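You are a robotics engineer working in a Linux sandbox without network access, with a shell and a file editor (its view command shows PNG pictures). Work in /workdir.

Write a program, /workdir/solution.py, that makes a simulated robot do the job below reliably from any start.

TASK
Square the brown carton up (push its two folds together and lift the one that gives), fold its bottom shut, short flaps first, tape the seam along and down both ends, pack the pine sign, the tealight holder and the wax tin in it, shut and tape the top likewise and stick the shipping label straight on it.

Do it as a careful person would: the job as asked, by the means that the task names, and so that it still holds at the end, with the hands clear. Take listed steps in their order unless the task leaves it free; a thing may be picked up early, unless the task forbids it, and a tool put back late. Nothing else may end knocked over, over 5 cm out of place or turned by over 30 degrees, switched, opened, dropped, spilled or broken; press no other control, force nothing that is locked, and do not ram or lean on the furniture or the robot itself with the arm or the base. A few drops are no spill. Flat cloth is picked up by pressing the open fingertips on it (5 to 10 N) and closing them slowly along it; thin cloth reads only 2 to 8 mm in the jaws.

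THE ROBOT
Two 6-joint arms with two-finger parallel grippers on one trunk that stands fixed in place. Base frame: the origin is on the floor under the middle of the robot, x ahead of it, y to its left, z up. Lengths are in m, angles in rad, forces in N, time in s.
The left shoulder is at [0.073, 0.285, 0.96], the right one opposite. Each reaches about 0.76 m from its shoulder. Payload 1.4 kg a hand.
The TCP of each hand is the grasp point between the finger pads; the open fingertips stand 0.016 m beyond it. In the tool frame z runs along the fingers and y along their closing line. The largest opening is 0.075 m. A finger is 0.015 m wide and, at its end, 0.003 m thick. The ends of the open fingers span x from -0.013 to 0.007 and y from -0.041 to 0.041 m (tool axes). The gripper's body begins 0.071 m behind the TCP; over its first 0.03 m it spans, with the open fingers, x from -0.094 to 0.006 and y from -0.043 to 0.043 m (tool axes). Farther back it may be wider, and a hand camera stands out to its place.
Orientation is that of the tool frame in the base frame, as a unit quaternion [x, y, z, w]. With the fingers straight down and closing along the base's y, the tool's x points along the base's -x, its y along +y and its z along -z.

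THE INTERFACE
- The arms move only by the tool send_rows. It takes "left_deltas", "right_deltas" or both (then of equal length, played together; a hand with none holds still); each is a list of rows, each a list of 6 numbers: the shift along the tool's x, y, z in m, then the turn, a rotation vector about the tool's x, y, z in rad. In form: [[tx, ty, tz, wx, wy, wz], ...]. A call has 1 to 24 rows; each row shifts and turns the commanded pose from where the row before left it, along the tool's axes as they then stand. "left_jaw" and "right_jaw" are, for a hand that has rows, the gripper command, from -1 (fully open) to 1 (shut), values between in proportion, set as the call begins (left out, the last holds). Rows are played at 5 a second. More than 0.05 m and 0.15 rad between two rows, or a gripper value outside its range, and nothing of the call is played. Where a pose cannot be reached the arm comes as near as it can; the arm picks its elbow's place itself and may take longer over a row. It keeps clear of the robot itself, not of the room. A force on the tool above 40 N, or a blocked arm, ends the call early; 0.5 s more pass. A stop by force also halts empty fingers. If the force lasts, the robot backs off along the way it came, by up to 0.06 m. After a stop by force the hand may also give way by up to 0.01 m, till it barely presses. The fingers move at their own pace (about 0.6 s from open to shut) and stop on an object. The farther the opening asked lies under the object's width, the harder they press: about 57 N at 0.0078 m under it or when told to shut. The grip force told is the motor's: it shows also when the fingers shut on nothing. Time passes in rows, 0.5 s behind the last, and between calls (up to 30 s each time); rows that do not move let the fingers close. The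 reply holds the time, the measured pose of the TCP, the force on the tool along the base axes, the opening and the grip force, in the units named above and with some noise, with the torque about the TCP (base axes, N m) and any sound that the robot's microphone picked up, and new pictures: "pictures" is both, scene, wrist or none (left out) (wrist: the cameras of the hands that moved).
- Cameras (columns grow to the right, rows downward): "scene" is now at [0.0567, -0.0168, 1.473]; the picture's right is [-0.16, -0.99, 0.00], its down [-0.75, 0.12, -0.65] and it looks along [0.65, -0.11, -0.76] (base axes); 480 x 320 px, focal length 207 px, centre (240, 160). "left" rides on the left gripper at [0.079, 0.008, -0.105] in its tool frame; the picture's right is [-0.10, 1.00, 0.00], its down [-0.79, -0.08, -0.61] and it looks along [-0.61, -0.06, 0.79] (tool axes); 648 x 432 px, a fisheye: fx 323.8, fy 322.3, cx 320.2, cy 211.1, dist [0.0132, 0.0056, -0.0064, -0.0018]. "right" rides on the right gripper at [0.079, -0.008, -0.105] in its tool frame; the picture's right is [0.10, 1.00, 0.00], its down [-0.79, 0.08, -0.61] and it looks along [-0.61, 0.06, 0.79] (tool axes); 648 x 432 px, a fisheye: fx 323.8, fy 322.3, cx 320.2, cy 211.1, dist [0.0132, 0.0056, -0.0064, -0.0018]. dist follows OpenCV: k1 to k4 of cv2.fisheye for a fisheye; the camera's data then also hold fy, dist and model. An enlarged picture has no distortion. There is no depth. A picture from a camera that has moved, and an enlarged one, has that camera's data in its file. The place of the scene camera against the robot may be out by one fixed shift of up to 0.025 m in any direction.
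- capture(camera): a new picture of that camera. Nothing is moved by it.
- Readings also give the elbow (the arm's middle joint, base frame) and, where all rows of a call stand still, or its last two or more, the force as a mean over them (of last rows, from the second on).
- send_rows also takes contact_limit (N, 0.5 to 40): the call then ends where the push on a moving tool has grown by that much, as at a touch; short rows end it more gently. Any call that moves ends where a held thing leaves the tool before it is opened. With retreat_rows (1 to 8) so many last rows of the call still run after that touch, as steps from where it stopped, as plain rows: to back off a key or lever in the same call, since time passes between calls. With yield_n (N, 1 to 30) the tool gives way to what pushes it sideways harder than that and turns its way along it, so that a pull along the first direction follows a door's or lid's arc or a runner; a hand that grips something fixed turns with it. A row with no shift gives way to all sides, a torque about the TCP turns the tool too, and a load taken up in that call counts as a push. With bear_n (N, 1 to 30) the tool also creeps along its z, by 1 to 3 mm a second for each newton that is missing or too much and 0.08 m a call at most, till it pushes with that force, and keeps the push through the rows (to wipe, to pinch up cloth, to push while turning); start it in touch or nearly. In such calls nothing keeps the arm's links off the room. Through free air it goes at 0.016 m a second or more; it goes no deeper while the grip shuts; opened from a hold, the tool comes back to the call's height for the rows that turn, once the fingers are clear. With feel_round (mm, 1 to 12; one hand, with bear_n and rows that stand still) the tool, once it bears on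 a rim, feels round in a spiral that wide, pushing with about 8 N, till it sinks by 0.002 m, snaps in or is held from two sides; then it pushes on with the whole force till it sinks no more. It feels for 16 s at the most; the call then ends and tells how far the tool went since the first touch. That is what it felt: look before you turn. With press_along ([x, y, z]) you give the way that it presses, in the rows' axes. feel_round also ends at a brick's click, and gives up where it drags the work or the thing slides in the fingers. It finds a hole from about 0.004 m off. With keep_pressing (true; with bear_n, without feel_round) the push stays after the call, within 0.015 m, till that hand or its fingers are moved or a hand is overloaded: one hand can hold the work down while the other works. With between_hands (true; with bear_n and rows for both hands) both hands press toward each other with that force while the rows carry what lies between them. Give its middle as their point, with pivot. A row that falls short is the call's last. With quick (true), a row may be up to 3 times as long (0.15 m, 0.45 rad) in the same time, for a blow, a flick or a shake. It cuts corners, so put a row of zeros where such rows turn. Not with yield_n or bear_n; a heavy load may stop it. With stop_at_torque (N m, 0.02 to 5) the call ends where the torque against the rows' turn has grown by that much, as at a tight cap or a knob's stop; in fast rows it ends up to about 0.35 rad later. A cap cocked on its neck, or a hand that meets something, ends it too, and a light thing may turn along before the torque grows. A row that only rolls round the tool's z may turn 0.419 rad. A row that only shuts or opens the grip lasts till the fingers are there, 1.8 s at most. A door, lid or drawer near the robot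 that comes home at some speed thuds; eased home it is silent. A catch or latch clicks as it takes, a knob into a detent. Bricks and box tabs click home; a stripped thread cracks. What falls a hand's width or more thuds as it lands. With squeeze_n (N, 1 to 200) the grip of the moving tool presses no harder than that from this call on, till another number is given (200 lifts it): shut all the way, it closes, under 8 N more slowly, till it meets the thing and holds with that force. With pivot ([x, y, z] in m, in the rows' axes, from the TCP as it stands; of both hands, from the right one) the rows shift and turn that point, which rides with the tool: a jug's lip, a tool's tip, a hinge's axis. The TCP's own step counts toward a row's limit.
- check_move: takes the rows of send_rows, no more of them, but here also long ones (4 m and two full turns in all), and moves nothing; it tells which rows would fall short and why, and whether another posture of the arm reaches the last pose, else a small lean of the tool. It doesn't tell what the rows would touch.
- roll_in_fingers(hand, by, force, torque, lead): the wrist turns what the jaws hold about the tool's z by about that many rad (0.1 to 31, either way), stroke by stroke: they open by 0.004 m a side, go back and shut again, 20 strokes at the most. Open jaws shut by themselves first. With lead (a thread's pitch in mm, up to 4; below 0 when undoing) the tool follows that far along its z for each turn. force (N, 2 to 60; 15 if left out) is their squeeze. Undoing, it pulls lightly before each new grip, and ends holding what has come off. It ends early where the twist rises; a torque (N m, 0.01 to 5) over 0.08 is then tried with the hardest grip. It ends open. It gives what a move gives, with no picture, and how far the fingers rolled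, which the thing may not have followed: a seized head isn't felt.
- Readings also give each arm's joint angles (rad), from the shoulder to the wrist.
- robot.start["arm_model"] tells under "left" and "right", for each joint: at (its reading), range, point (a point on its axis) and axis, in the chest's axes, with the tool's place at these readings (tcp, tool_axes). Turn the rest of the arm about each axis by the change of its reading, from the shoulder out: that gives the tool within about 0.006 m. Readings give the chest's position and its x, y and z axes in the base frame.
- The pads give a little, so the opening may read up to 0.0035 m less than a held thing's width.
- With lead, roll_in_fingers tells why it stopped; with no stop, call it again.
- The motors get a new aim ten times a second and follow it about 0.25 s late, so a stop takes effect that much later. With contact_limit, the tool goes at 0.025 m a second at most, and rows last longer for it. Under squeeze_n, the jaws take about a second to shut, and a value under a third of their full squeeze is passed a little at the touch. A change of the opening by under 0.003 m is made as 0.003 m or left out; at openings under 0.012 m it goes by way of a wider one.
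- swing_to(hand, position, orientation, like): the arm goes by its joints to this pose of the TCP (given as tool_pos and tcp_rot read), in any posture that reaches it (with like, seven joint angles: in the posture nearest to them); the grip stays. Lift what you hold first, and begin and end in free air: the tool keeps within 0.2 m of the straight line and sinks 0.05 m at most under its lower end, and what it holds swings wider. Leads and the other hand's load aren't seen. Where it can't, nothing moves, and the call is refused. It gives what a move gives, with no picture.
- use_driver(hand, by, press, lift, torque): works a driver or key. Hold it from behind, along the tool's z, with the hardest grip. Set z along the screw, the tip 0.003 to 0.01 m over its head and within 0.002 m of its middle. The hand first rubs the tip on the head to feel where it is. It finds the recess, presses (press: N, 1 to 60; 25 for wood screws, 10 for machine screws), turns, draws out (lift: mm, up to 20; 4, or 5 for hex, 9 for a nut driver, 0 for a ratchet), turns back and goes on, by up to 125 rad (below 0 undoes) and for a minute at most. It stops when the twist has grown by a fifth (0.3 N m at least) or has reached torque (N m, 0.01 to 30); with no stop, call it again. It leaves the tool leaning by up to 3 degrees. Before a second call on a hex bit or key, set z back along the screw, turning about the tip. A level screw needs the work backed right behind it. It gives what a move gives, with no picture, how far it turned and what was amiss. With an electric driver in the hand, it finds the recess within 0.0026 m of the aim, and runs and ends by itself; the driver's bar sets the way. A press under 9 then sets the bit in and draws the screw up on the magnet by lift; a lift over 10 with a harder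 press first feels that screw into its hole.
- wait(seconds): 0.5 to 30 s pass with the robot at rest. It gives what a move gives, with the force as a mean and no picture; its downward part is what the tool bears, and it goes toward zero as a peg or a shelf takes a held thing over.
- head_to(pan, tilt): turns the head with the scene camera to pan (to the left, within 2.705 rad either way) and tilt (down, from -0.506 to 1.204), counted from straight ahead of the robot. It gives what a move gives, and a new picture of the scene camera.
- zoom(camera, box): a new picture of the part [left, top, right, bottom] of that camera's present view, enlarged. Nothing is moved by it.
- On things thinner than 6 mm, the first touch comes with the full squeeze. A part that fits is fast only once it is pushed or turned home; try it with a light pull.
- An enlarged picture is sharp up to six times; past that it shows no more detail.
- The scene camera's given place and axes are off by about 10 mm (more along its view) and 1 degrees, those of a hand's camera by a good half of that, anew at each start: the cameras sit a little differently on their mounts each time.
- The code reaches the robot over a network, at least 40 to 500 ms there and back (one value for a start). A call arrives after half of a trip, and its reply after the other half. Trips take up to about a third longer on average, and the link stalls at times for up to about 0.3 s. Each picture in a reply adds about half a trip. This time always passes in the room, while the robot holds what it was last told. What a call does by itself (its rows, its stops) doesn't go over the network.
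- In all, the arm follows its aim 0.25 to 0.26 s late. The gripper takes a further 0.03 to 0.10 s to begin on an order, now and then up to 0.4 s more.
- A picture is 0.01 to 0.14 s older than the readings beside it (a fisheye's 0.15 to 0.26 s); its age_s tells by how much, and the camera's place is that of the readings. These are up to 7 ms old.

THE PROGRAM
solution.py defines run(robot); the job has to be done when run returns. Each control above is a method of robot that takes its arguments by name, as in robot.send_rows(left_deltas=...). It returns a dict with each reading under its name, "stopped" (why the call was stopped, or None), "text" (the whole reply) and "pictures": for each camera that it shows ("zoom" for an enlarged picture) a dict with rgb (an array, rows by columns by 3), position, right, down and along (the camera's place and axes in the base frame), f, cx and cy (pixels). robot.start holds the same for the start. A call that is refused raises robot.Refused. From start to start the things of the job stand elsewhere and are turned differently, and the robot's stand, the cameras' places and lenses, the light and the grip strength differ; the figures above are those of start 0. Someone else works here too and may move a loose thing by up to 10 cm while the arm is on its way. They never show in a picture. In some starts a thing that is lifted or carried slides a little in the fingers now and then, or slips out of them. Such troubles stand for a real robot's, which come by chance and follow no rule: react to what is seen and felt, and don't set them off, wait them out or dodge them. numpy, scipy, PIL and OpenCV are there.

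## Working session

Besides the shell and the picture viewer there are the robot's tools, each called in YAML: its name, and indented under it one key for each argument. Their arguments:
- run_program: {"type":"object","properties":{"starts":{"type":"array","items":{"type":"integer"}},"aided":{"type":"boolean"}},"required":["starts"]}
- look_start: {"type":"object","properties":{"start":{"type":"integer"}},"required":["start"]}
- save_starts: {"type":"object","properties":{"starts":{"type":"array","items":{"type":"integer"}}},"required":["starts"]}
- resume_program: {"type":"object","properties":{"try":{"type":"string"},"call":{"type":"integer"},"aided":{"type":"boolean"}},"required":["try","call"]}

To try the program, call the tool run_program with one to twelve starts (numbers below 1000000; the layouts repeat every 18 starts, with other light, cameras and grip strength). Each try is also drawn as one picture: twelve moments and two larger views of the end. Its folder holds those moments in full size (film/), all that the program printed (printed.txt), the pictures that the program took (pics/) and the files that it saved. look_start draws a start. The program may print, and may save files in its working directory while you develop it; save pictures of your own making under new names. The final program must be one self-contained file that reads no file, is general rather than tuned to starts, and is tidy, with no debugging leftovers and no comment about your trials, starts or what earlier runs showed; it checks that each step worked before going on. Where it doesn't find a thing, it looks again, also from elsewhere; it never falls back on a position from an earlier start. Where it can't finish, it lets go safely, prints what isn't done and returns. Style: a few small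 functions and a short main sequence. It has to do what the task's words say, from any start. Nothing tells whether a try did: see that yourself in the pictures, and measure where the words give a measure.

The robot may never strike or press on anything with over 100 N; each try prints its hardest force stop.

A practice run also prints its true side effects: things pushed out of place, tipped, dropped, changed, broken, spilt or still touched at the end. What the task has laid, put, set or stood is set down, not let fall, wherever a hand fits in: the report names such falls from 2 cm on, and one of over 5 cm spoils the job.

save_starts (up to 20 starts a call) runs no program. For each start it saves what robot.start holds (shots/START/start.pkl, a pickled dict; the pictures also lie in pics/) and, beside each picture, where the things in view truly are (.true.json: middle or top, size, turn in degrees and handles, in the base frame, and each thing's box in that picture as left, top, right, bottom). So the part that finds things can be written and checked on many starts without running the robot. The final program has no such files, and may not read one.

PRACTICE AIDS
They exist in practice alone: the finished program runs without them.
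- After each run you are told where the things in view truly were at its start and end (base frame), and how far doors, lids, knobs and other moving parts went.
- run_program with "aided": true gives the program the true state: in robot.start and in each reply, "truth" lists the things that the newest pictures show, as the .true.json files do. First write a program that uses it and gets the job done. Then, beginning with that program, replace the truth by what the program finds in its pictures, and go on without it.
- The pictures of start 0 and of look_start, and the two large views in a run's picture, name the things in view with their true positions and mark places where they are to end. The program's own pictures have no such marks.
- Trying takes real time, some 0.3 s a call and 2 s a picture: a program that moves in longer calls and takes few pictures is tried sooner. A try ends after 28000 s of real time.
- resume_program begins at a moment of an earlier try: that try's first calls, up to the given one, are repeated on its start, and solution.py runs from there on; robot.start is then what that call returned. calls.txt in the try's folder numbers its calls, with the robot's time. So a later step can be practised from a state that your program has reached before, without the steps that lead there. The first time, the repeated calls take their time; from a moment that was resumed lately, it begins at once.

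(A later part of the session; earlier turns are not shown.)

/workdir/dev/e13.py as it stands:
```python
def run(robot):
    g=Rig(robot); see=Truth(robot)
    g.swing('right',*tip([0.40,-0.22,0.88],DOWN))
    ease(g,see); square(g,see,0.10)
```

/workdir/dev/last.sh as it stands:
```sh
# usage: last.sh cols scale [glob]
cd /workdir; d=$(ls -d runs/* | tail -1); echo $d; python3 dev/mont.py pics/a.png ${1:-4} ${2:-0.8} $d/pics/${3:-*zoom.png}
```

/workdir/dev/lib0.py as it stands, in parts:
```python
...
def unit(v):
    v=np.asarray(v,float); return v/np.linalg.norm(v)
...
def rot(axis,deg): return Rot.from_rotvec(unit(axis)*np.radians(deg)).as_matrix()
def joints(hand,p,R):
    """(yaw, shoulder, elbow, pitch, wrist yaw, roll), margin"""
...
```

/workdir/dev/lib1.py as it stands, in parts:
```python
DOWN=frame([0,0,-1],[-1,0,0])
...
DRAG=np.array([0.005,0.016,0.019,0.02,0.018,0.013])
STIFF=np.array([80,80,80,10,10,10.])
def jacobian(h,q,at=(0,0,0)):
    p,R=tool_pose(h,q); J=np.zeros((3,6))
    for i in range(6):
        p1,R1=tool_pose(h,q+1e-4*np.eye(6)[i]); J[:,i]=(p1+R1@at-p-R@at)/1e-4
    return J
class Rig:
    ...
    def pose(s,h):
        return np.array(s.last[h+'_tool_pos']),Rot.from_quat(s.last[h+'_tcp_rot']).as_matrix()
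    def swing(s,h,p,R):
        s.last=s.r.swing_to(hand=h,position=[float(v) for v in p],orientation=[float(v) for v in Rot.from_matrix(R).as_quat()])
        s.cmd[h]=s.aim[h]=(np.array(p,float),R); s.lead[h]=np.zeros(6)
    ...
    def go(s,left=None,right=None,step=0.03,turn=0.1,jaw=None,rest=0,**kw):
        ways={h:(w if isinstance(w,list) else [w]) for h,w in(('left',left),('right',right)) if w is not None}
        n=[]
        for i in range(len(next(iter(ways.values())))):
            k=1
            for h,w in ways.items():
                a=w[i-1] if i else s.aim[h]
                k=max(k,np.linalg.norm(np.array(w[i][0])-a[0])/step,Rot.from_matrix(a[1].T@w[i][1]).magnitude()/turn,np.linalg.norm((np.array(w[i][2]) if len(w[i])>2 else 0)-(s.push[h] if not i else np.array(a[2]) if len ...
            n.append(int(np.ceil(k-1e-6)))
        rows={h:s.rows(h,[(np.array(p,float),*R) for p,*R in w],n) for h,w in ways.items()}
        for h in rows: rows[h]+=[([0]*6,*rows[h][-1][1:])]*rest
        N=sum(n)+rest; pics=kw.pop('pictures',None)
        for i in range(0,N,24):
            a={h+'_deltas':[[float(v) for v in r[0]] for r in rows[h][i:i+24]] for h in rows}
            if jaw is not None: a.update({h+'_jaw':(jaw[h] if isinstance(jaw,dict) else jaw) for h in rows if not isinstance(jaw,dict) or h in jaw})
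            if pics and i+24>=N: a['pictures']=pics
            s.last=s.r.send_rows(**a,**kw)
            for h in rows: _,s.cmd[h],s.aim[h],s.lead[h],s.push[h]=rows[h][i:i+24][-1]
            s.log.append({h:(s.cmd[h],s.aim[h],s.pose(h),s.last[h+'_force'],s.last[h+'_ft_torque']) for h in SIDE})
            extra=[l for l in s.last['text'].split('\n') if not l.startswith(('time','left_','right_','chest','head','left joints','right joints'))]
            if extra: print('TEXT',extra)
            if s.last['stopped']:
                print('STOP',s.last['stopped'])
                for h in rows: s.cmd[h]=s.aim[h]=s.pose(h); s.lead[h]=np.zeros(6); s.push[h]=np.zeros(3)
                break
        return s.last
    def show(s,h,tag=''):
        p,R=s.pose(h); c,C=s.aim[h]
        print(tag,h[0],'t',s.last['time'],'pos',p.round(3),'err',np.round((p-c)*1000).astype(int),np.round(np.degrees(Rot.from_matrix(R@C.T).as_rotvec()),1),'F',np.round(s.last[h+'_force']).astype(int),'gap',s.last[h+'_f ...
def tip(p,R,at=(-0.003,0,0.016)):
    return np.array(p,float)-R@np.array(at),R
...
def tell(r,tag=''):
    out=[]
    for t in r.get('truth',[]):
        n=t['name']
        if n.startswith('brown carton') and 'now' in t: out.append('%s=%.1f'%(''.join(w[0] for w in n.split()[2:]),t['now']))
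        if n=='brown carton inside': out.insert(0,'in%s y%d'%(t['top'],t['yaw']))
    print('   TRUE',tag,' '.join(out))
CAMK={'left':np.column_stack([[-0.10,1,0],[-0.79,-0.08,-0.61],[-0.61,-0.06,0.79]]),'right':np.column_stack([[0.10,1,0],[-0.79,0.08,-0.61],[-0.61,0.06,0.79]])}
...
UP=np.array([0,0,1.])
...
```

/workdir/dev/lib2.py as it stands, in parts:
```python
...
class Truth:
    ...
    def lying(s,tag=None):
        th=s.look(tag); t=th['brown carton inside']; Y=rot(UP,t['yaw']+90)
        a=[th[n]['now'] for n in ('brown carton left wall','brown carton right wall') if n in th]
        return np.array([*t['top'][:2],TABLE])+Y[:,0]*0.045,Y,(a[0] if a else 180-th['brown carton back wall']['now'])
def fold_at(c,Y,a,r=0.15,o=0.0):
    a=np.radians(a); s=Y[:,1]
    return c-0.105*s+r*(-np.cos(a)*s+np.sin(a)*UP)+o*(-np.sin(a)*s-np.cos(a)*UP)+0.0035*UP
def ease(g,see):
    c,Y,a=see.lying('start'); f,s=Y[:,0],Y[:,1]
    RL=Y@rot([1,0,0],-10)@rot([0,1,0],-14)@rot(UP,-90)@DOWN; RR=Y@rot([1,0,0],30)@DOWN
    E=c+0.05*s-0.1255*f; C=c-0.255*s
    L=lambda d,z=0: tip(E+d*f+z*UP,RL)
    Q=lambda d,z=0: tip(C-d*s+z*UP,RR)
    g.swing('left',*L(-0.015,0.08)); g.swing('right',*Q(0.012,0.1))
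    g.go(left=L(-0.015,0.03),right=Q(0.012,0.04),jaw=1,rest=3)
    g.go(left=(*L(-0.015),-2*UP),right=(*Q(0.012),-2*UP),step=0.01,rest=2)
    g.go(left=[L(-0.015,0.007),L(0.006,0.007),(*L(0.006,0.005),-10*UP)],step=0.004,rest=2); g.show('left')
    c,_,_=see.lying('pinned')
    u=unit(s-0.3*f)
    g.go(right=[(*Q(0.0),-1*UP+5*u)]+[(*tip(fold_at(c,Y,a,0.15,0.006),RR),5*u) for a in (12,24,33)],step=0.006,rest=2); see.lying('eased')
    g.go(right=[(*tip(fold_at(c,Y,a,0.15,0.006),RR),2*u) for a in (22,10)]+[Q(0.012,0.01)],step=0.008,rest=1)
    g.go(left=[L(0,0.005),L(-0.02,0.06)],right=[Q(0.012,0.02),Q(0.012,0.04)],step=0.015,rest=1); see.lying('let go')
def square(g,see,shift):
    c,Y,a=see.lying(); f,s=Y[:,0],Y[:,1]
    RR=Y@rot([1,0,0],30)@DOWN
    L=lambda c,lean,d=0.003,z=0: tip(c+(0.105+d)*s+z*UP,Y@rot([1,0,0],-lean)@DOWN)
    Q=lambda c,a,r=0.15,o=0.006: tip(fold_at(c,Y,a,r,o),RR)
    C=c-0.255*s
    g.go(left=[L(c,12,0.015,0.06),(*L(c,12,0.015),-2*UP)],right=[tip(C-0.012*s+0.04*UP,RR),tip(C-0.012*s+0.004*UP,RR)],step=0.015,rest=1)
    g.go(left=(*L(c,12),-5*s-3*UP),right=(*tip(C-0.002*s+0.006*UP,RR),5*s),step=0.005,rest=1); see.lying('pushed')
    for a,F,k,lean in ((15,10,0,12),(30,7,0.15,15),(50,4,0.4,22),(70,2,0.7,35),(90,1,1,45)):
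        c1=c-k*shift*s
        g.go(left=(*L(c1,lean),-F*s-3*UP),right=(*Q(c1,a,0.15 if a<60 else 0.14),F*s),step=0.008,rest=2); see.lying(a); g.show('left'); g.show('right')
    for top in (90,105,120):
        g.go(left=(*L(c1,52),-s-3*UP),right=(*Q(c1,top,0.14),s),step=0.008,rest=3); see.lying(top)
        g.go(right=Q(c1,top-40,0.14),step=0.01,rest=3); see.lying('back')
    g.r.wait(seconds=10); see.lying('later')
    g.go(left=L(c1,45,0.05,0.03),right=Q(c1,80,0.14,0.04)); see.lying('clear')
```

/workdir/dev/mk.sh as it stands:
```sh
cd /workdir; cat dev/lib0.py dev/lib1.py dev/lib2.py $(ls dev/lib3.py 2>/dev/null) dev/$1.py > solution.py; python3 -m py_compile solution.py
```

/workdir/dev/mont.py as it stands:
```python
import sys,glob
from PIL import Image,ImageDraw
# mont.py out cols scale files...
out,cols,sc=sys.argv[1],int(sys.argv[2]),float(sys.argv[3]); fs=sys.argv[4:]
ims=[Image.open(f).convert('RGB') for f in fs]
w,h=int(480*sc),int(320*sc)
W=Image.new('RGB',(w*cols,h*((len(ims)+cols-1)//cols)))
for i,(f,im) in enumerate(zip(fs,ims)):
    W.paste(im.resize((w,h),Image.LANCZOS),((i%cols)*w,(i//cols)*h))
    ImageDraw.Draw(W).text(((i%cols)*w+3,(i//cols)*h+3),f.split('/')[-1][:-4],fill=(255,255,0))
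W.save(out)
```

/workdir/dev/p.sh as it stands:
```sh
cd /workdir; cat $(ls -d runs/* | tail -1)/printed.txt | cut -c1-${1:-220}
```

View /workdir/pics/a.png

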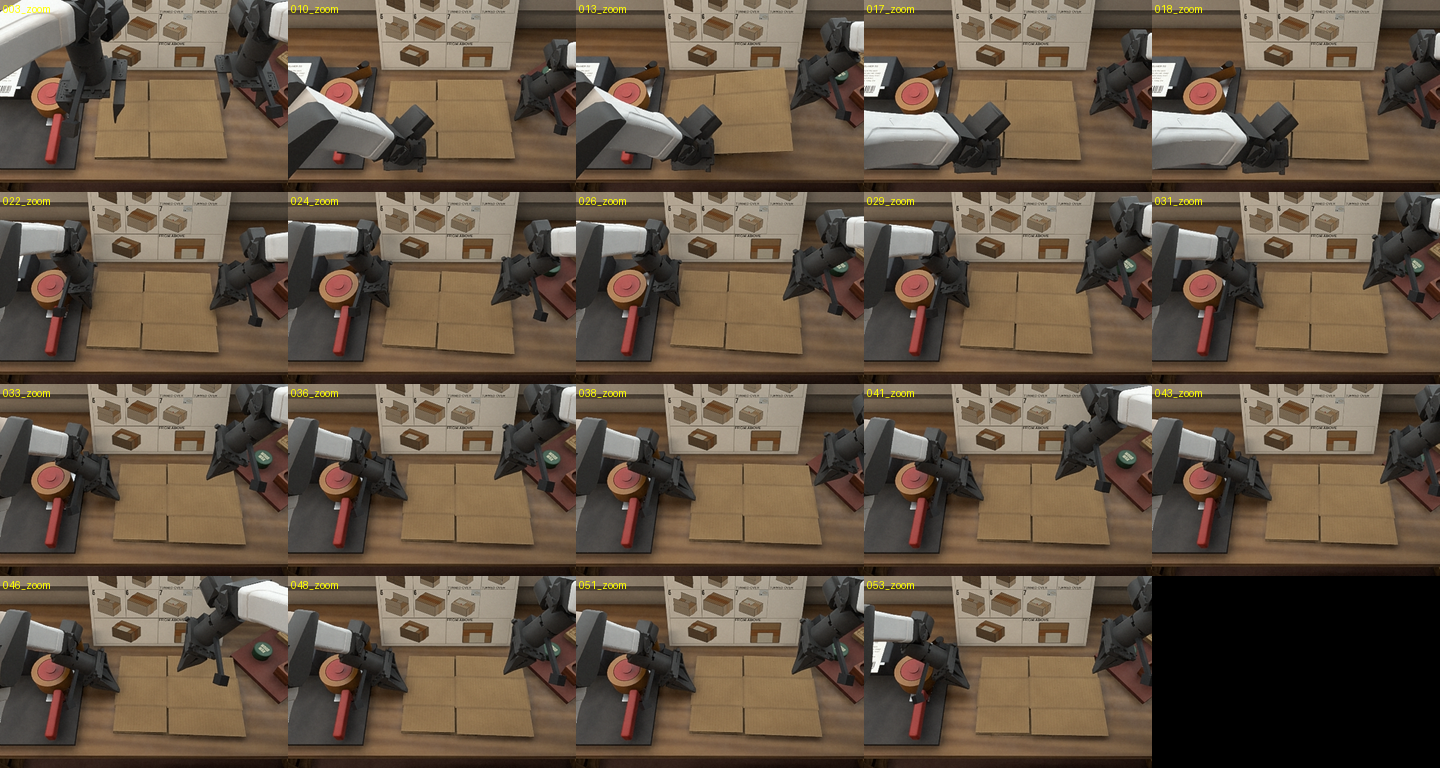

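```bash
cd /workdir; sh dev/p.sh 200 | head -16
```

```text
   TRUE start in[0.385, 0.045, 0.818] y-90 rbf=-0.0 rw=2.0 bw=178.0 bbf=0.0 lbf=0.0 btf=0.0 fbf=0.0 lw=2.0 ltf=0.0
TEXT ['stops so far: 1, the hardest at 40 N', 'stopped in row 5 (left hand): the force on the tool passed its limit at 40 N (the readings are from after the stop); the commanded pose is now the measur
STOP stopped in row 5 (left hand): the force on the tool passed its limit at 40 N (the readings are from after the stop); the commanded pose is now the measured one
TEXT ['stops so far: 1, the hardest at 40 N']
 l t 11.2 pos [0.296 0.101 0.759] err [-11   1  -1] [ 0.   2.2 -0.2] F [-6  2 16] gap 0.0
   TRUE pinned in[0.386, 0.045, 0.818] y-90 lbf=0.0 fbf=0.0 rw=2.0 rbf=-0.0 bw=178.0 lw=2.0 bbf=0.0 btf=0.0 ltf=0.0
TEXT ['stops so far: 1, the hardest at 40 N']
   TRUE eased in[0.388, 0.094, 0.839] y-92 lbf=0.0 fbf=0.0 rw=2.0 bw=178.0 rbf=-0.0 lw=2.0 bbf=0.0 btf=0.0 ltf=0.0 ftf=0.0
TEXT ['stops so far: 1, the hardest at 40 N']
TEXT ['stops so far: 1, the hardest at 40 N']
   TRUE let go in[0.388, 0.07, 0.819] y-92 lbf=0.1 fbf=-0.0 rw=2.0 rbf=0.1 bw=178.0 lw=2.0 bbf=0.2 btf=0.2 ltf=0.1
TEXT ['stops so far: 2, the hardest at 40 N', 'stopped in row 21 (left hand): the force on the tool passed its limit at 40 N (the readings are from after the stop); the commanded pose is now the measu
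STOP stopped in row 21 (left hand): the force on the tool passed its limit at 40 N (the readings are from after the stop); the commanded pose is now the measured one
TEXT ['stops so far: 2, the hardest at 40 N']
   TRUE pushed in[0.39, 0.065, 0.818] y-92 rw=2.0 lw=2.0 bw=178.0 rbf=0.1 lbf=0.1 ltf=0.1 bbf=0.2 btf=0.2 fbf=0.0 ftf=0.0
TEXT ['stops so far: 2, the hardest at 40 N']
```

```bash
cd /workdir; cat > /tmp/t.py <<'E'
exec(open('dev/lib0.py').read()); exec(open('dev/lib1.py').read())
RL=rot([1,0,0],-10)@rot([0,1,0],-14)@rot(UP,-90)@DOWN
for h,p,R in [('left',[0.3,0.1,0.74],RL),('left',[0.43,0.15,0.74],rot([1,0,0],-20)@DOWN),('right',[0.43,-0.2,0.74],rot([1,0,0],30)@DOWN),('right',[0.4,-0.1,0.92],DOWN)]:
    q,m=joints(h,*tip(p,R)); J=jacobian(h,q,np.array([-0.003,0,0.016])); C=J@np.diag(1/STIFF)@J.T
    print(h,p,q.round(2)); print((C*1000).round(2)); print('K',(np.linalg.inv(C)/1000).round(2)[2], 'dead',(np.abs(J)@DRAG*1000).round(1))
E
python3 /tmp/t.py; cat dev/fitj.py | head -40
```

```text
left [0.3, 0.1, 0.74] [-0.82  0.41  2.38  0.05  0.06  0.74]
[[ 6.68 -2.57  2.53]
 [-2.57  7.58 -1.69]
 [ 2.53 -1.69  1.82]]
K [-0.43  0.14  1.28] dead [15.6 16.3  9.8]
left [0.43, 0.15, 0.74] [-0.21  0.83  1.64  0.6  -0.34 -0.22]
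[[ 8.66 -0.4   1.08]
 [-0.4   4.92 -1.48]
 [ 1.08 -1.48  2.69]]
K [-0.05  0.14  0.47] dead [17.1  8.6 11.2]
right [0.43, -0.2, 0.74] [0.02 0.85 1.67 0.61 0.52 0.02]
[[ 8.05 -0.36  0.8 ]
 [-0.36  4.31  1.54]
 [ 0.8   1.54  2.88]]
K [-0.05 -0.16  0.45] dead [16.2  5.5 11.2]
right [0.4, -0.1, 0.92] [0.48 0.64 1.15 1.35 0.   0.48]
[[ 7.    0.82 -0.22]
 [ 0.82  5.81  0.28]
 [-0.22  0.28  2.5 ]]
K [ 0.02 -0.02  0.4 ] dead [11.9 10.  11.2]
import pickle,sys
exec(open('/workdir/dev/lib0.py').read())
log=pickle.load(open(sys.argv[1],'rb'))
def jac(h,p,R):
    q0=joints(h,p,R)[0]; Ji=np.zeros((6,6))
    for i in range(6):
        d=np.zeros(6); d[i]=1e-5
        Ji[:,i]=(joints(h,p+d[:3],Rot.from_rotvec(d[3:]).as_matrix()@R)[0]-q0)/1e-5
    return np.linalg.inv(Ji)
for k,h in enumerate(SIDE):
    qc=np.array([joints(h,*l[h][0])[0] for l in log]); qm=np.array([joints(h,*l[h][1])[0] for l in log])
    tau=np.array([jac(h,*l[h][1]).T@np.r_[l[h][3],l[h][4]] for l in log])
    for j in range(6):
        d=np.diff(qc[:,j]); e=(qc-qm)[1:,j]; t=tau[1:,j]
        a=np.polyfit(e,t,1)
        P=d>0.06;M=d<-0.06
        print(h,j,'k',a.round(2),'res',np.std(t-np.polyval(a,e)).round(3),' +: %.4f (%.4f)  -: %.4f (%.4f)'%(e[P].mean(),e[P].std(),e[M].mean(),e[M].std()))
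for h in SIDE:
    qc=np.array([joints(h,*l[h][0])[0] for l in log]); qm=np.array([joints(h,*l[h][1])[0] for l in log])
    for i in range(1,60,2 if h=='right' else 4):
        print(h[0],i,np.round((qc[i]-qc[i-1])*100).astype(int),np.round((qc[i]-qm[i])*1000).astype(int),np.round(np.array(log[i][h][3])))
```

```bash
cd /workdir; python3 - <<'E'
s=open('dev/lib1.py').read()
s=s.replace("'left joints','right joints'))]","'left joints','right joints','stops so far','stopped in'))]")
s=s.replace("print('STOP',s.last['stopped'])","print('STOP',s.last['stopped'][:90])")
s=s.replace("""    print('   TRUE',tag,' '.join(out))""","""    print('   TRUE',tag,' '.join(sorted(o for o in out if not o.endswith(('=0.0','=-0.0','=0.1','=0.2','=-0.1')))))""")
s=s.replace("    def show(s,h,tag=''):","    def end(s,h):\n        p,R=s.pose(h); return p+R@[-0.003,0,0.016]\n    def show(s,h,tag=''):")
open('dev/lib1.py','w').write(s)
s=open('dev/lib2.py').read()
s=s[:s.index('def ease')]+'''def ease(g,see):
    c,Y,a=see.lying('start'); f,s=Y[:,0],Y[:,1]
    RL=Y@rot([1,0,0],-5)@rot([0,1,0],-14)@rot(UP,-90)@DOWN; RR=Y@rot([1,0,0],30)@DOWN
    E=c+0.05*s-0.1255*f; C=c-0.255*s
    L=lambda d,z=0: tip(E+d*f+z*UP,RL)
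    Q=lambda d,z=0: tip(C-d*s+z*UP,RR)
    g.swing('left',*L(-0.015,0.08)); g.swing('right',*Q(0.012,0.1))
    g.go(left=L(-0.012,0.02),right=Q(0.012,0.02),jaw=1,rest=2)
    g.go(left=L(-0.012,-0.008),right=Q(0.012,-0.008),step=0.004,rest=1); g.show('left'); g.show('right')
    E[2]=g.end('left')[2]; C[2]=g.end('right')[2]
    g.go(left=[L(-0.012,0.007),L(0.008,0.007),L(0.008,0.007)],step=0.004,rest=1); g.show('left')
    g.go(left=[L(0.008,-0.002),(*L(0.008,0.0035),-10*UP)],step=0.003,rest=2); g.show('left')
    c,_,_=see.lying('pinned')
    u=unit(s-0.3*f)
    g.go(right=[Q(-0.003,-0.002),(*Q(0.0),5*u)]+[(*tip(fold_at(c,Y,a,0.15,0.006),RR),5*u) for a in (12,24,33)],step=0.006,rest=2); see.lying('eased')
    g.go(right=[(*tip(fold_at(c,Y,a,0.15,0.006),RR),2*u) for a in (22,10)]+[Q(0.012,0.01)],step=0.008,rest=1)
    g.go(left=[L(0,0.005),L(-0.02,0.06)],right=[Q(0.012,0.02),Q(0.012,0.04)],step=0.015,rest=1); see.lying('let go')
def square(g,see,shift):
    c,Y,a=see.lying(); f,s=Y[:,0],Y[:,1]
    RR=Y@rot([1,0,0],30)@DOWN
    L=lambda c,lean,d=0.003,z=0: tip(c+(0.105+d)*s+z*UP,Y@rot([1,0,0],-lean)@DOWN)
    Q=lambda c,a,r=0.15,o=0.006: tip(fold_at(c,Y,a,r,o),RR)
    C=c-0.255*s
    g.go(left=[L(c,0,0.015,0.06),L(c,0,0.015,0.02)],right=[tip(C-0.012*s+0.04*UP,RR),tip(C-0.012*s+0.02*UP,RR)],step=0.015,rest=1)
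    g.go(left=[L(c,0,0.015,-0.004),L(c,0,-0.002,-0.004)],right=[tip(C-0.012*s+0.006*UP,RR),Q(c,a,0.145)],step=0.004,rest=1); see.lying('touch')
    for a,F,k,lean in ((15,6,0,0),(30,5,0.15,0),(50,3,0.45,3),(70,2,0.8,20),(90,1,1,38)):
        c1=c-k*shift*s
        g.go(left=(*L(c1,lean,z=-0.004),-F*s),right=(*Q(c1,a,0.15 if a<60 else 0.14),F*s),step=0.008,rest=2); see.lying(a); g.show('left'); g.show('right')
    for top in (90,105,120):
        g.go(left=(*L(c1,top-62,z=-0.004),-s),right=(*Q(c1,top,0.14),s),step=0.008,rest=3); see.lying(top)
        g.go(right=Q(c1,top-40,0.14),step=0.01,rest=3); see.lying('back')
    g.r.wait(seconds=10); see.lying('later')
    g.go(left=L(c1,45,0.04,0.05),right=Q(c1,80,0.14,0.04)); see.lying('clear')
'''
open('dev/lib2.py','w').write(s)
E
sh dev/mk.sh e13
```

```text
(no output)
```

run_program:
  starts: [1]
  aided: true

```text
start 1: the program ran to its end; ended at 74 s after 45 calls; force stops 0; side effects: none; picture: runs/025_start1/film.png
truly, at the start (base frame, m): pine sign middle [0.591, -0.479, 0.764], turned -143.0 degrees; brown carton inside top [0.385, 0.045, 0.818], turned -90.0 degrees; tealight holder middle [0.481, -0.409, 0.775], turned -149.0 degrees; wax tin middle [0.562, -0.354, 0.769], turned -145.0 degrees; shipping label middle [0.505, 0.407, 0.83], turned -90.0 degrees; brown carton left bottom flap middle [0.345, 0.075, 0.748], turned to 0.0 degrees (shut 90.0, open 0.0); brown carton front bottom flap middle [0.341, 0.045, 0.742], turned to 0.0 degrees (shut 90.0, open 0.0); brown carton left wall middle [0.43, 0.075, 0.748], turned to 2.0 degrees (shut 90.0, open 0.0); red tape gun middle [0.434, 0.267, 0.784], turned 0.0 degrees; brown carton left top flap middle [0.515, 0.075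, 0.748], turned to 0.0 degrees (shut 90.0, open 0.0); brown carton back bottom flap middle [0.341, -0.105, 0.751], turned to 0.0 degrees (shut 90.0, open 0.0); brown carton front top flap middle [0.519, 0.045, 0.742], turned to 0.0 degrees (shut 90.0, open 0.0); brown carton back wall middle [0.43, -0.105, 0.751], turned to 178.0 degrees (shut 90.0, open 0.0); brown carton right bottom flap middle [0.345, -0.135, 0.744], turned to -0.0 degrees (shut 90.0, open 0.0); black work board middle [0.44, 0.335, 0.747], turned -90.0 degrees; brown carton right wall middle [0.43, -0.135, 0.744], turned to 2.0 degrees (shut 90.0, open 0.0)
truly, at the end (base frame, m): pine sign middle [0.593, -0.496, 0.764], turned -145.0 degrees; brown carton inside top [0.385, -0.034, 0.819], turned -91.0 degrees; tealight holder middle [0.487, -0.423, 0.775], turned -151.0 degrees; wax tin middle [0.568, -0.369, 0.769], turned -147.0 degrees; shipping label middle [0.505, 0.407, 0.83], turned -90.0 degrees; brown carton left wall middle [0.431, -0.005, 0.749], turned to 2.0 degrees (shut 90.0, open 0.0); brown carton back wall middle [0.426, -0.185, 0.753], turned to 178.0 degrees (shut 90.0, open 0.0); brown carton left top flap middle [0.516, -0.007, 0.75], turned to 0.2 degrees (shut 90.0, open 0.0); brown carton left bottom flap middle [0.346, -0.003, 0.748], turned to -0.0 degrees (shut 90.0, open 0.0); brown carton back top flap middle [0.515, -0.187, 0.755], turned to -2.1 degrees (shut 90.0, open 0.0); red tape gun middle [0.434, 0.268, 0.784], turned 0.0 degrees; brown carton back bottom flap middle [0.338, -0.183, 0.752], turned to 0.3 degrees (shut 90.0, open 0.0); brown carton front top flap middle [0.519, -0.038, 0.743], turned to -0.0 degrees (shut 90.0, open 0.0); brown carton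 front bottom flap middle [0.341, -0.033, 0.742], turned to 0.4 degrees (shut 90.0, open 0.0); black work board middle [0.44, 0.335, 0.747], turned -90.0 degrees; red work board middle [0.556, -0.439, 0.747], turned -147.0 degrees
truly, parts that move: brown carton left bottom flap turns from 90 (shut) to 0 (open) degrees: 0 at the start, 0 to 0.9 on the way, -0 at the end; brown carton front bottom flap turns from 90 (shut) to 0 (open) degrees: 0 at the start, -0.2 to 0.4 on the way, 0.4 at the end; brown carton left wall turns from 90 (shut) to 0 (open) degrees: 2 at the start, 2 to 9.7 on the way, 2 at the end; brown carton left top flap turns from 90 (shut) to 0 (open) degrees: 0 at the start, 0 to 0.2 on the way, 0.2 at the end; brown carton back bottom flap turns from 90 (shut) to 0 (open) degrees: 0 at the start, 0 to 0.3 on the way, 0.3 at the end; brown carton front top flap turns from 90 (shut) to 0 (open) degrees: 0 at the start, -0.1 to 0 on the way, -0 at the end; brown carton back wall turns from 90 (shut) to 0 (open) degrees: 178 at the start, 170.3 to 178 on the way, 178 at the end; brown carton right bottom flap turns from 90 (shut) to 0 (open) degrees: -0 at the start, -0 to 0.1 on the way, 0.1 at the end
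4  2] gap 0.0
 l t 13.7 pos [0.305 0.1   0.762] err [-3  1  0] [-0.1  1.2 -0.2] F [-2  1  7] gap 0.0
   TRUE pinned bw=178.0 in[0.39, 0.046, 0.819] y-92 lw=2.0 rw=2.0
   TRUE eased bw=170.3 fbf=-0.2 in[0.366, 0.057, 0.844] y-87 lbf=0.9 lw=9.7 rw=9.7
   TRUE let go bw=178.0 in[0.391, 0.053, 0.819] y-90 lbf=0.4 lw=2.0 rw=2.0
   TRUE touch bw=178.0 in[0.391, 0.056, 0.819] y-90 lbf=0.4 lw=2.0 rw=2.0
   TRUE 15 bw=178.0 in[0.39, 0.061, 0.825] y-90 lbf=0.3 lw=2.0 rw=2.0
 l t 33.9 pos [0.437 0.154 0.757] err [ 4 -7  5] [-1.1 -0.6 -0.2] F [8 1 1] gap 0.0
 r t 33.9 pos [ 0.431 -0.205  0.786] err [-2  1 -5] [ 1.   0.7 -0. ] F [-1 -4 -4] gap 0.0
   TRUE 30 bw=177.9 in[0.389, 0.063, 0.835] y-90 lbf=0.3 lw=2.1 rw=2.1
 l t 36.0 pos [0.435 0.147 0.756] err [2 1 4] [-0.9 -0.1 -0.1] F [-11  11   1] gap 0.0
 r t 36.0 pos [ 0.431 -0.207  0.823] err [-2  1 -4] [0.5 0.7 0.3] F [-1 -4 -3] gap 0.0
   TRUE 50 bw=177.9 in[0.388, 0.061, 0.845] y-90 lbf=0.3 lw=2.1 rw=2.1
 l t 38.2 pos [0.434 0.133 0.757] err [ 1 17  5] [ 2.3  0.3 -0. ] F [-9 12  2] gap 0.0
 r t 38.2 pos [ 0.432 -0.21   0.863] err [-1 -4 -5] [-0.7  1.1  0.2] F [-1 -5 -4] gap 0.0
   TRUE 70 bw=177.9 in[0.389, 0.059, 0.848] y-89 lbf=0.3 lw=2.1 rw=2.1
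 l t 40.0 pos [0.434 0.129 0.756] err [ 1 43  5] [8.7 0.7 1.2] F [8 7 7] gap 0.0
 r t 40.0 pos [ 0.436 -0.21   0.879] err [  3 -16  -8] [-2.5  0.1 -0.4] F [-2 -7 -3] gap 0.0
   TRUE 90 bw=177.9 in[0.391, 0.062, 0.852] y-88 lbf=0.3 lw=2.1 rw=2.1
 l t 41.9 pos [0.433 0.132 0.753] err [ 0 61  5] [11.5  3.2  4.3] F [ 3 19 17] gap 0.0
 r t 41.9 pos [ 0.441 -0.205  0.887] err [  8 -39 -10] [-6.9 -1.3 -1.4] F [ -1 -11  -1] gap 0.0
   TRUE 90 bw=177.9 in[0.39, 0.061, 0.85] y-88 lbf=0.3 lw=2.1 rw=2.1
   TRUE back bbf=0.3 btf=-2.2 bw=178.0 fbf=0.4 in[0.382, -0.031, 0.821] y-91 lw=2.0 rw=2.0
   TRUE 105 bbf=0.3 btf=-2.2 bw=178.0 fbf=0.4 in[0.386, -0.03, 0.819] y-92 lw=2.0 rw=2.0
   TRUE back bbf=0.3 btf=-2.2 bw=178.0 fbf=0.4 in[0.386, -0.03, 0.819] y-92 lw=2.0 rw=2.0
TEXT ['the left wrist leant on something, up to 7 N']
   TRUE 120 bbf=0.3 btf=-2.1 bw=178.0 fbf=0.4 in[0.386, -0.033, 0.819] y-91 lw=2.0 rw=2.0
TEXT ['the left wrist leant on something, up to 8 N']
   TRUE back bbf=0.3 btf=-2.1 bw=178.0 fbf=0.4 in[0.386, -0.033, 0.819] y-91 lw=2.0 rw=2.0
   TRUE later bbf=0.3 btf=-2.1 bw=178.0 fbf=0.4 in[0.385, -0.034, 0.82] y-91 lw=2.0 rw=2.0
TEXT ['the left wrist leant on something, up to 7 N']
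   TRUE clear bbf=0.3 btf=-2.1 bw=178.0 fbf=0.4 in[0.385, -0.034, 0.819] y-91 lw=2.0 rw=2.0
```

```bash
cd /workdir; sh dev/p.sh 160 | head -14; sh dev/last.sh 5 0.6
```

```text
   TRUE start bw=178.0 in[0.385, 0.045, 0.818] y-90 lw=2.0 rw=2.0
 l t 8.4 pos [0.285 0.098 0.758] err [-4 -1 11] [-0.4  0.9 -0.5] F [-4  0 18] gap 0.0
 r t 8.4 pos [ 0.426 -0.233  0.755] err [-1 -3 10] [-0.8  0.3 -0.6] F [ 0 -2  8] gap 0.0
 l t 11.3 pos [0.308 0.1   0.766] err [-1  1  0] [-0.3  0.4  0.1] F [-5  4  2] gap 0.0
 l t 13.7 pos [0.305 0.1   0.762] err [-3  1  0] [-0.1  1.2 -0.2] F [-2  1  7] gap 0.0
   TRUE pinned bw=178.0 in[0.39, 0.046, 0.819] y-92 lw=2.0 rw=2.0
   TRUE eased bw=170.3 fbf=-0.2 in[0.366, 0.057, 0.844] y-87 lbf=0.9 lw=9.7 rw=9.7
   TRUE let go bw=178.0 in[0.391, 0.053, 0.819] y-90 lbf=0.4 lw=2.0 rw=2.0
   TRUE touch bw=178.0 in[0.391, 0.056, 0.819] y-90 lbf=0.4 lw=2.0 rw=2.0
   TRUE 15 bw=178.0 in[0.39, 0.061, 0.825] y-90 lbf=0.3 lw=2.0 rw=2.0
 l t 33.9 pos [0.437 0.154 0.757] err [ 4 -7  5] [-1.1 -0.6 -0.2] F [8 1 1] gap 0.0
 r t 33.9 pos [ 0.431 -0.205  0.786] err [-2  1 -5] [ 1.   0.7 -0. ] F [-1 -4 -4] gap 0.0
   TRUE 30 bw=177.9 in[0.389, 0.063, 0.835] y-90 lbf=0.3 lw=2.1 rw=2.1
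 l t 36.0 pos [0.435 0.147 0.756] err [2 1 4] [-0.9 -0.1 -0.1] F [-11  11   1] gap 0.0
runs/025_start1
```

View /workdir/pics/a.png

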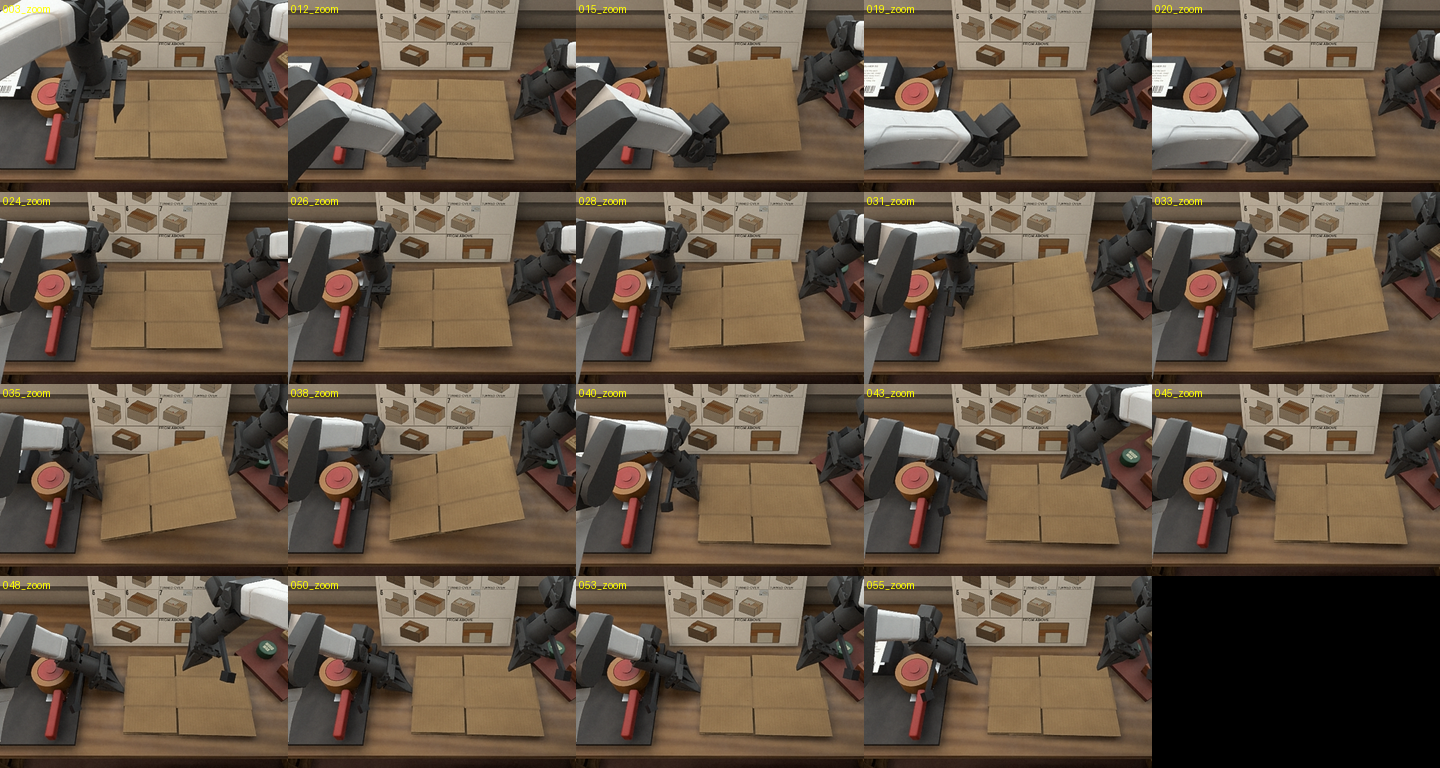

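```bash
cd /workdir; python3 - <<'E'
s=open('dev/lib2.py').read()
a=s.index('def ease'); b=s.index('def square')
s=s[:a]+'''def ease(g,see):
    c,Y,a=see.lying('start'); f,s=Y[:,0],Y[:,1]
    RL=Y@rot([1,0,0],-5)@rot([0,1,0],-14)@rot(UP,-90)@DOWN; RR=Y@rot([1,0,0],30)@DOWN
    E=c+0.035*s-0.1255*f; C=c-0.255*s-0.035*f
    L=lambda d,z=0: tip(E+d*f+z*UP,RL)
    Q=lambda d,z=0: tip(C-d*s+z*UP,RR)
    g.swing('left',*L(-0.015,0.08)); g.swing('right',*Q(0.012,0.1))
    g.go(left=L(-0.012,0.02),right=Q(0.012,0.02),jaw=1,rest=2)
    g.go(left=L(-0.012,-0.005),right=Q(0.012,-0.005),step=0.004,rest=1); g.show('left'); g.show('right')
    E[2]=g.end('left')[2]; C[2]=g.end('right')[2]
    g.go(left=[L(-0.012,0.007),L(0.008,0.007),L(0.008,0.007)],step=0.004,rest=1); g.show('left')
    g.go(left=[L(0.008,-0.002),(*L(0.008,0.0035),-15*UP)],step=0.003,rest=2); g.show('left')
    c,_,_=see.lying('pinned'); E=g.end('left'); c=c-0.035*f
    def pair(a,P,N=15):
        q=fold_at(c,Y,a,0.15,0.006); u=unit(E-q)
        return dict(left=(*L(0),-N*UP-0.5*P*(u-u[2]*UP)),right=(*tip(q,RR),P*u))
    g.go(right=Q(-0.004,-0.002),step=0.004)
    for a,P in ((4,4),(12,9),(22,10),(32,10)):
        g.go(**pair(a,P),step=0.006,rest=2); see.lying(a); g.show('left'); g.show('right')
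    g.r.wait(seconds=5); see.lying('held')
    for a,P in ((22,5),(10,2)): g.go(**pair(a,P),step=0.008)
    g.go(left=[L(0),L(-0.02,0.06)],right=[Q(0.012,0.02),Q(0.012,0.04)],step=0.015,rest=1); see.lying('let go')
'''+s[b:]
s=s.replace("((15,6,0,0),(30,5,0.15,0),(50,3,0.45,3),(70,2,0.8,20),(90,1,1,38))","((15,10,0,0),(30,10,0.15,0),(50,6,0.45,3),(70,4,0.8,20),(90,2,1,38))")
s=s.replace("see.lying(a); g.show('left'); g.show('right')\n    for top","a1=see.lying(a)[2]; g.show('left'); g.show('right')\n        if a>20 and a1<10: return\n    for top")
open('dev/lib2.py','w').write(s)
E
sed -i 's/square(g,see,0.10)/square(g,see,0.14)/' dev/e13.py; sh dev/mk.sh e13
```

```text
(no output)
```

run_program:
  starts: [1]
  aided: true

```text
start 1: the program ran to its end; ended at 86 s after 55 calls; force stops 1, the hardest at 40 N; side effects: none; picture: runs/026_start1/film.png
truly, at the start (base frame, m): pine sign middle [0.591, -0.479, 0.764], turned -143.0 degrees; brown carton inside top [0.385, 0.045, 0.818], turned -90.0 degrees; tealight holder middle [0.481, -0.409, 0.775], turned -149.0 degrees; wax tin middle [0.562, -0.354, 0.769], turned -145.0 degrees; shipping label middle [0.505, 0.407, 0.83], turned -90.0 degrees; brown carton left bottom flap middle [0.345, 0.075, 0.748], turned to 0.0 degrees (shut 90.0, open 0.0); brown carton front bottom flap middle [0.341, 0.045, 0.742], turned to 0.0 degrees (shut 90.0, open 0.0); brown carton left wall middle [0.43, 0.075, 0.748], turned to 2.0 degrees (shut 90.0, open 0.0); red tape gun middle [0.434, 0.267, 0.784], turned 0.0 degrees; brown carton left top flap middle [0.515, 0.075, 0.748], turned to 0.0 degrees (shut 90.0, open 0.0); brown carton back bottom flap middle [0.341, -0.105, 0.751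], turned to 0.0 degrees (shut 90.0, open 0.0); brown carton front top flap middle [0.519, 0.045, 0.742], turned to 0.0 degrees (shut 90.0, open 0.0); brown carton back wall middle [0.43, -0.105, 0.751], turned to 178.0 degrees (shut 90.0, open 0.0); brown carton right bottom flap middle [0.345, -0.135, 0.744], turned to -0.0 degrees (shut 90.0, open 0.0); black work board middle [0.44, 0.335, 0.747], turned -90.0 degrees; brown carton right wall middle [0.43, -0.135, 0.744], turned to 2.0 degrees (shut 90.0, open 0.0)
truly, at the end (base frame, m): brown carton middle [0.435, -0.087, 0.742], turned -90.0 degrees; pine sign middle [0.591, -0.479, 0.764], turned -143.0 degrees; brown carton inside top [0.39, -0.088, 0.818], turned -90.0 degrees; tealight holder middle [0.481, -0.409, 0.775], turned -149.0 degrees; wax tin middle [0.562, -0.354, 0.769], turned -145.0 degrees; shipping label middle [0.505, 0.407, 0.83], turned -90.0 degrees; brown carton back wall middle [0.436, -0.226, 0.801], turned to 158.2 degrees (shut 90.0, open 0.0); brown carton right wall middle [0.436, -0.263, 0.77], turned to 21.8 degrees (shut 90.0, open 0.0); brown carton left wall middle [0.435, -0.051, 0.773], turned to 21.8 degrees (shut 90.0, open 0.0); brown carton back bottom flap middle [0.347, -0.227, 0.801], turned to 0.0 degrees (shut 90.0, open 0.0); brown carton back top flap middle [0.525, -0.226, 0.801], turned to 0.0 degrees (shut 90.0, open 0.0); brown carton right bottom flap middle [0.351, -0.263, 0.77], turned to -0.0 degrees (shut 90.0, open 0.0); brown carton left bottom flap middle [0.35, -0.052, 0.773], turned to 0.4 degrees (shut 90.0, open 0.0); brown carton left top flap middle [0.52, -0.051, 0.773], turned to 0.0 degrees (shut 90.0, open 0.0); brown carton right top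 flap middle [0.521, -0.262, 0.77], turned to -0.0 degrees (shut 90.0, open 0.0); brown carton front bottom flap middle [0.346, -0.088, 0.742], turned to 0.1 degrees (shut 90.0, open 0.0)
truly, parts that move: brown carton left bottom flap turns from 90 (shut) to 0 (open) degrees: 0 at the start, 0 to 1.5 on the way, 0.4 at the end; brown carton front bottom flap turns from 90 (shut) to 0 (open) degrees: 0 at the start, -0.2 to 0.1 on the way, 0.1 at the end; brown carton left wall turns from 90 (shut) to 0 (open) degrees: 2 at the start, 2 to 67.9 on the way, 21.8 at the end; brown carton left top flap turns from 90 (shut) to 0 (open) degrees: 0 at the start, 0 to 0 on the way, 0 at the end; brown carton back bottom flap turns from 90 (shut) to 0 (open) degrees: 0 at the start, 0 to 0 on the way, 0 at the end; brown carton front top flap turns from 90 (shut) to 0 (open) degrees: 0 at the start, 0 to 0.2 on the way, 0.2 at the end; brown carton back wall turns from 90 (shut) to 0 (open) degrees: 178 at the start, 112.1 to 178 on the way, 158.2 at the end; brown carton right bottom flap turns from 90 (shut) to 0 (open) degrees: -0 at the start, -0 to -0 on the way, -0 at the end
] gap 0.0
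 r t 20.7 pos [ 0.389 -0.208  0.801] err [-8  2 -7] [0.7 2.4 0.2] F [  1 -10  -4] gap 0.0
   TRUE 32 bw=158.9 in[0.39, 0.047, 0.819] y-91 lbf=1.2 lw=21.1 rw=21.1
 l t 22.8 pos [0.304 0.082 0.762] err [ 1 -2  1] [-1.  -0.2 -0.2] F [ 3  0 13] gap 0.0
 r t 22.8 pos [ 0.39  -0.203  0.815] err [ -6  -4 -16] [-1.   1.8  0.4] F [ 3 -9 -7] gap 0.0
   TRUE held bw=158.2 fbf=-0.2 in[0.391, 0.047, 0.819] y-91 lbf=1.5 lw=21.8 rw=21.8
   TRUE let go bw=172.6 in[0.391, 0.047, 0.819] y-91 lbf=0.4 lw=7.4 rw=7.4
   TRUE touch bw=172.6 in[0.391, 0.047, 0.819] y-91 lbf=0.4 lw=7.4 rw=7.4
   TRUE 15 bw=163.7 in[0.391, 0.046, 0.818] y-91 lbf=0.4 lw=16.3 rw=16.3
 l t 44.1 pos [0.437 0.144 0.758] err [  2 -10   6] [-2.2 -0.6 -0.4] F [7 4 0] gap 0.0
 r t 44.1 pos [ 0.425 -0.207  0.787] err [-3  6 -3] [1.9 1.1 0.1] F [-1 -8 -3] gap 0.0
   TRUE 30 bw=144.8 in[0.393, 0.027, 0.818] y-92 lbf=0.4 lw=35.2 rw=35.2
 l t 46.1 pos [0.439 0.124 0.758] err [ 5 -9  6] [-2.6 -1.1 -0.3] F [-11  13   2] gap 0.0
 r t 46.1 pos [ 0.424 -0.206  0.831] err [-4 14  4] [3.3 1.1 0.5] F [-1 -6 -2] gap 0.0
   TRUE 50 bw=123.8 in[0.392, -0.021, 0.819] y-91 lbf=0.4 lw=56.2 rw=56.2
 l t 48.4 pos [0.436 0.078 0.757] err [  2 -14   5] [-3.3 -0.8 -0.5] F [-9  9  1] gap 0.0
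 r t 48.4 pos [ 0.426 -0.216  0.869] err [-2 15  0] [3.4 1.4 0.4] F [ 0 -2 -4] gap 0.0
   TRUE 70 bw=125.5 in[0.392, -0.022, 0.826] y-91 lbf=0.4 lw=54.5 rw=54.5
 l t 50.6 pos [0.437 0.073 0.757] err [ 4 25  6] [4.6 0.5 1.8] F [9 6 5] gap 0.0
 r t 50.6 pos [ 0.426 -0.219  0.885] err [-2 14 -1] [3.4 1.5 0.5] F [ 0 -1 -4] gap 0.0
STOP stopped in row 6 (left hand): the force on the tool passed its limit at 40 N (the readings
   TRUE 90 bw=116.9 in[0.397, -0.037, 0.826] y-93 lbf=0.4 lw=63.1 rw=63.1
 l t 52.5 pos [0.443 0.066 0.756] err [0 0 0] [0. 0. 0.] F [1 1 0] gap 0.0
 r t 52.5 pos [ 0.428 -0.213  0.894] err [0 0 0] [0. 0. 0.] F [-1 -1  0] gap 0.0
   TRUE 90 bw=112.1 in[0.394, -0.06, 0.829] y-92 lbf=0.4 lw=67.9 rw=67.9
   TRUE back bw=157.1 in[0.394, -0.069, 0.818] y-91 lbf=0.4 lw=22.9 rw=22.9
   TRUE 105 bw=158.2 in[0.39, -0.088, 0.818] y-90 lbf=0.4 lw=21.8 rw=21.8
   TRUE back bw=158.2 in[0.39, -0.088, 0.818] y-90 lbf=0.4 lw=21.8 rw=21.8
   TRUE 120 bw=158.2 in[0.39, -0.088, 0.818] y-90 lbf=0.4 lw=21.8 rw=21.8
   TRUE back bw=158.2 in[0.39, -0.088, 0.818] y-90 lbf=0.4 lw=21.8 rw=21.8
   TRUE later bw=158.2 in[0.39, -0.088, 0.818] y-90 lbf=0.4 lw=21.8 rw=21.8
   TRUE clear bw=158.2 in[0.39, -0.088, 0.818] y-90 lbf=0.4 lw=21.8 rw=21.8
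```

```bash
cd /workdir; sh dev/p.sh 160 | head -22; sh dev/last.sh 5 0.6
```

```text
   TRUE start bw=178.0 in[0.385, 0.045, 0.818] y-90 lw=2.0 rw=2.0
 l t 8.3 pos [0.285 0.083 0.759] err [-4 -1  8] [-0.4  0.9 -0.4] F [-3 -1 14] gap 0.0
 r t 8.3 pos [ 0.391 -0.232  0.756] err [-1 -2  7] [-0.8  0.6 -0.5] F [ 0 -2  8] gap 0.0
 l t 11.1 pos [0.306 0.084 0.766] err [-2  0  0] [-0.2  0.5 -0.4] F [-5  5  2] gap 0.0
 l t 13.9 pos [0.304 0.085 0.761] err [-5  1 -1] [-0.1  1.2 -0.4] F [-1  0  9] gap 0.0
   TRUE pinned bw=178.0 in[0.39, 0.046, 0.819] y-92 lw=2.0 rw=2.0
   TRUE 4 bw=177.1 fbf=-0.2 in[0.39, 0.046, 0.819] y-92 lw=2.9 rw=2.9
 l t 16.9 pos [0.303 0.082 0.762] err [ 0 -3  0] [-0.8  0.3 -0.6] F [ 3  0 14] gap 0.0
 r t 16.9 pos [ 0.39  -0.216  0.763] err [-7  2  1] [0.4 1.3 0.1] F [-4 -2 -2] gap 0.0
   TRUE 12 bw=171.8 fbf=-0.2 in[0.39, 0.046, 0.819] y-92 lw=8.2 rw=8.2
 l t 18.7 pos [0.304 0.082 0.762] err [ 0 -3  0] [-0.9 -0.1 -0.4] F [ 2  0 13] gap 0.0
 r t 18.7 pos [ 0.389 -0.214  0.778] err [-8  3 -5] [ 0.6  2.  -0. ] F [ 2 -9 -4] gap 0.0
   TRUE 22 bw=164.2 in[0.39, 0.046, 0.819] y-92 lw=15.8 rw=15.8
 l t 20.7 pos [0.304 0.082 0.762] err [ 1 -3  1] [-1.  -0.2 -0.2] F [ 2 -1 13] gap 0.0
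 r t 20.7 pos [ 0.389 -0.208  0.801] err [-8  2 -7] [0.7 2.4 0.2] F [  1 -10  -4] gap 0.0
   TRUE 32 bw=158.9 in[0.39, 0.047, 0.819] y-91 lbf=1.2 lw=21.1 rw=21.1
 l t 22.8 pos [0.304 0.082 0.762] err [ 1 -2  1] [-1.  -0.2 -0.2] F [ 3  0 13] gap 0.0
 r t 22.8 pos [ 0.39  -0.203  0.815] err [ -6  -4 -16] [-1.   1.8  0.4] F [ 3 -9 -7] gap 0.0
   TRUE held bw=158.2 fbf=-0.2 in[0.391, 0.047, 0.819] y-91 lbf=1.5 lw=21.8 rw=21.8
   TRUE let go bw=172.6 in[0.391, 0.047, 0.819] y-91 lbf=0.4 lw=7.4 rw=7.4
   TRUE touch bw=172.6 in[0.391, 0.047, 0.819] y-91 lbf=0.4 lw=7.4 rw=7.4
   TRUE 15 bw=163.7 in[0.391, 0.046, 0.818] y-91 lbf=0.4 lw=16.3 rw=16.3
runs/026_start1
```

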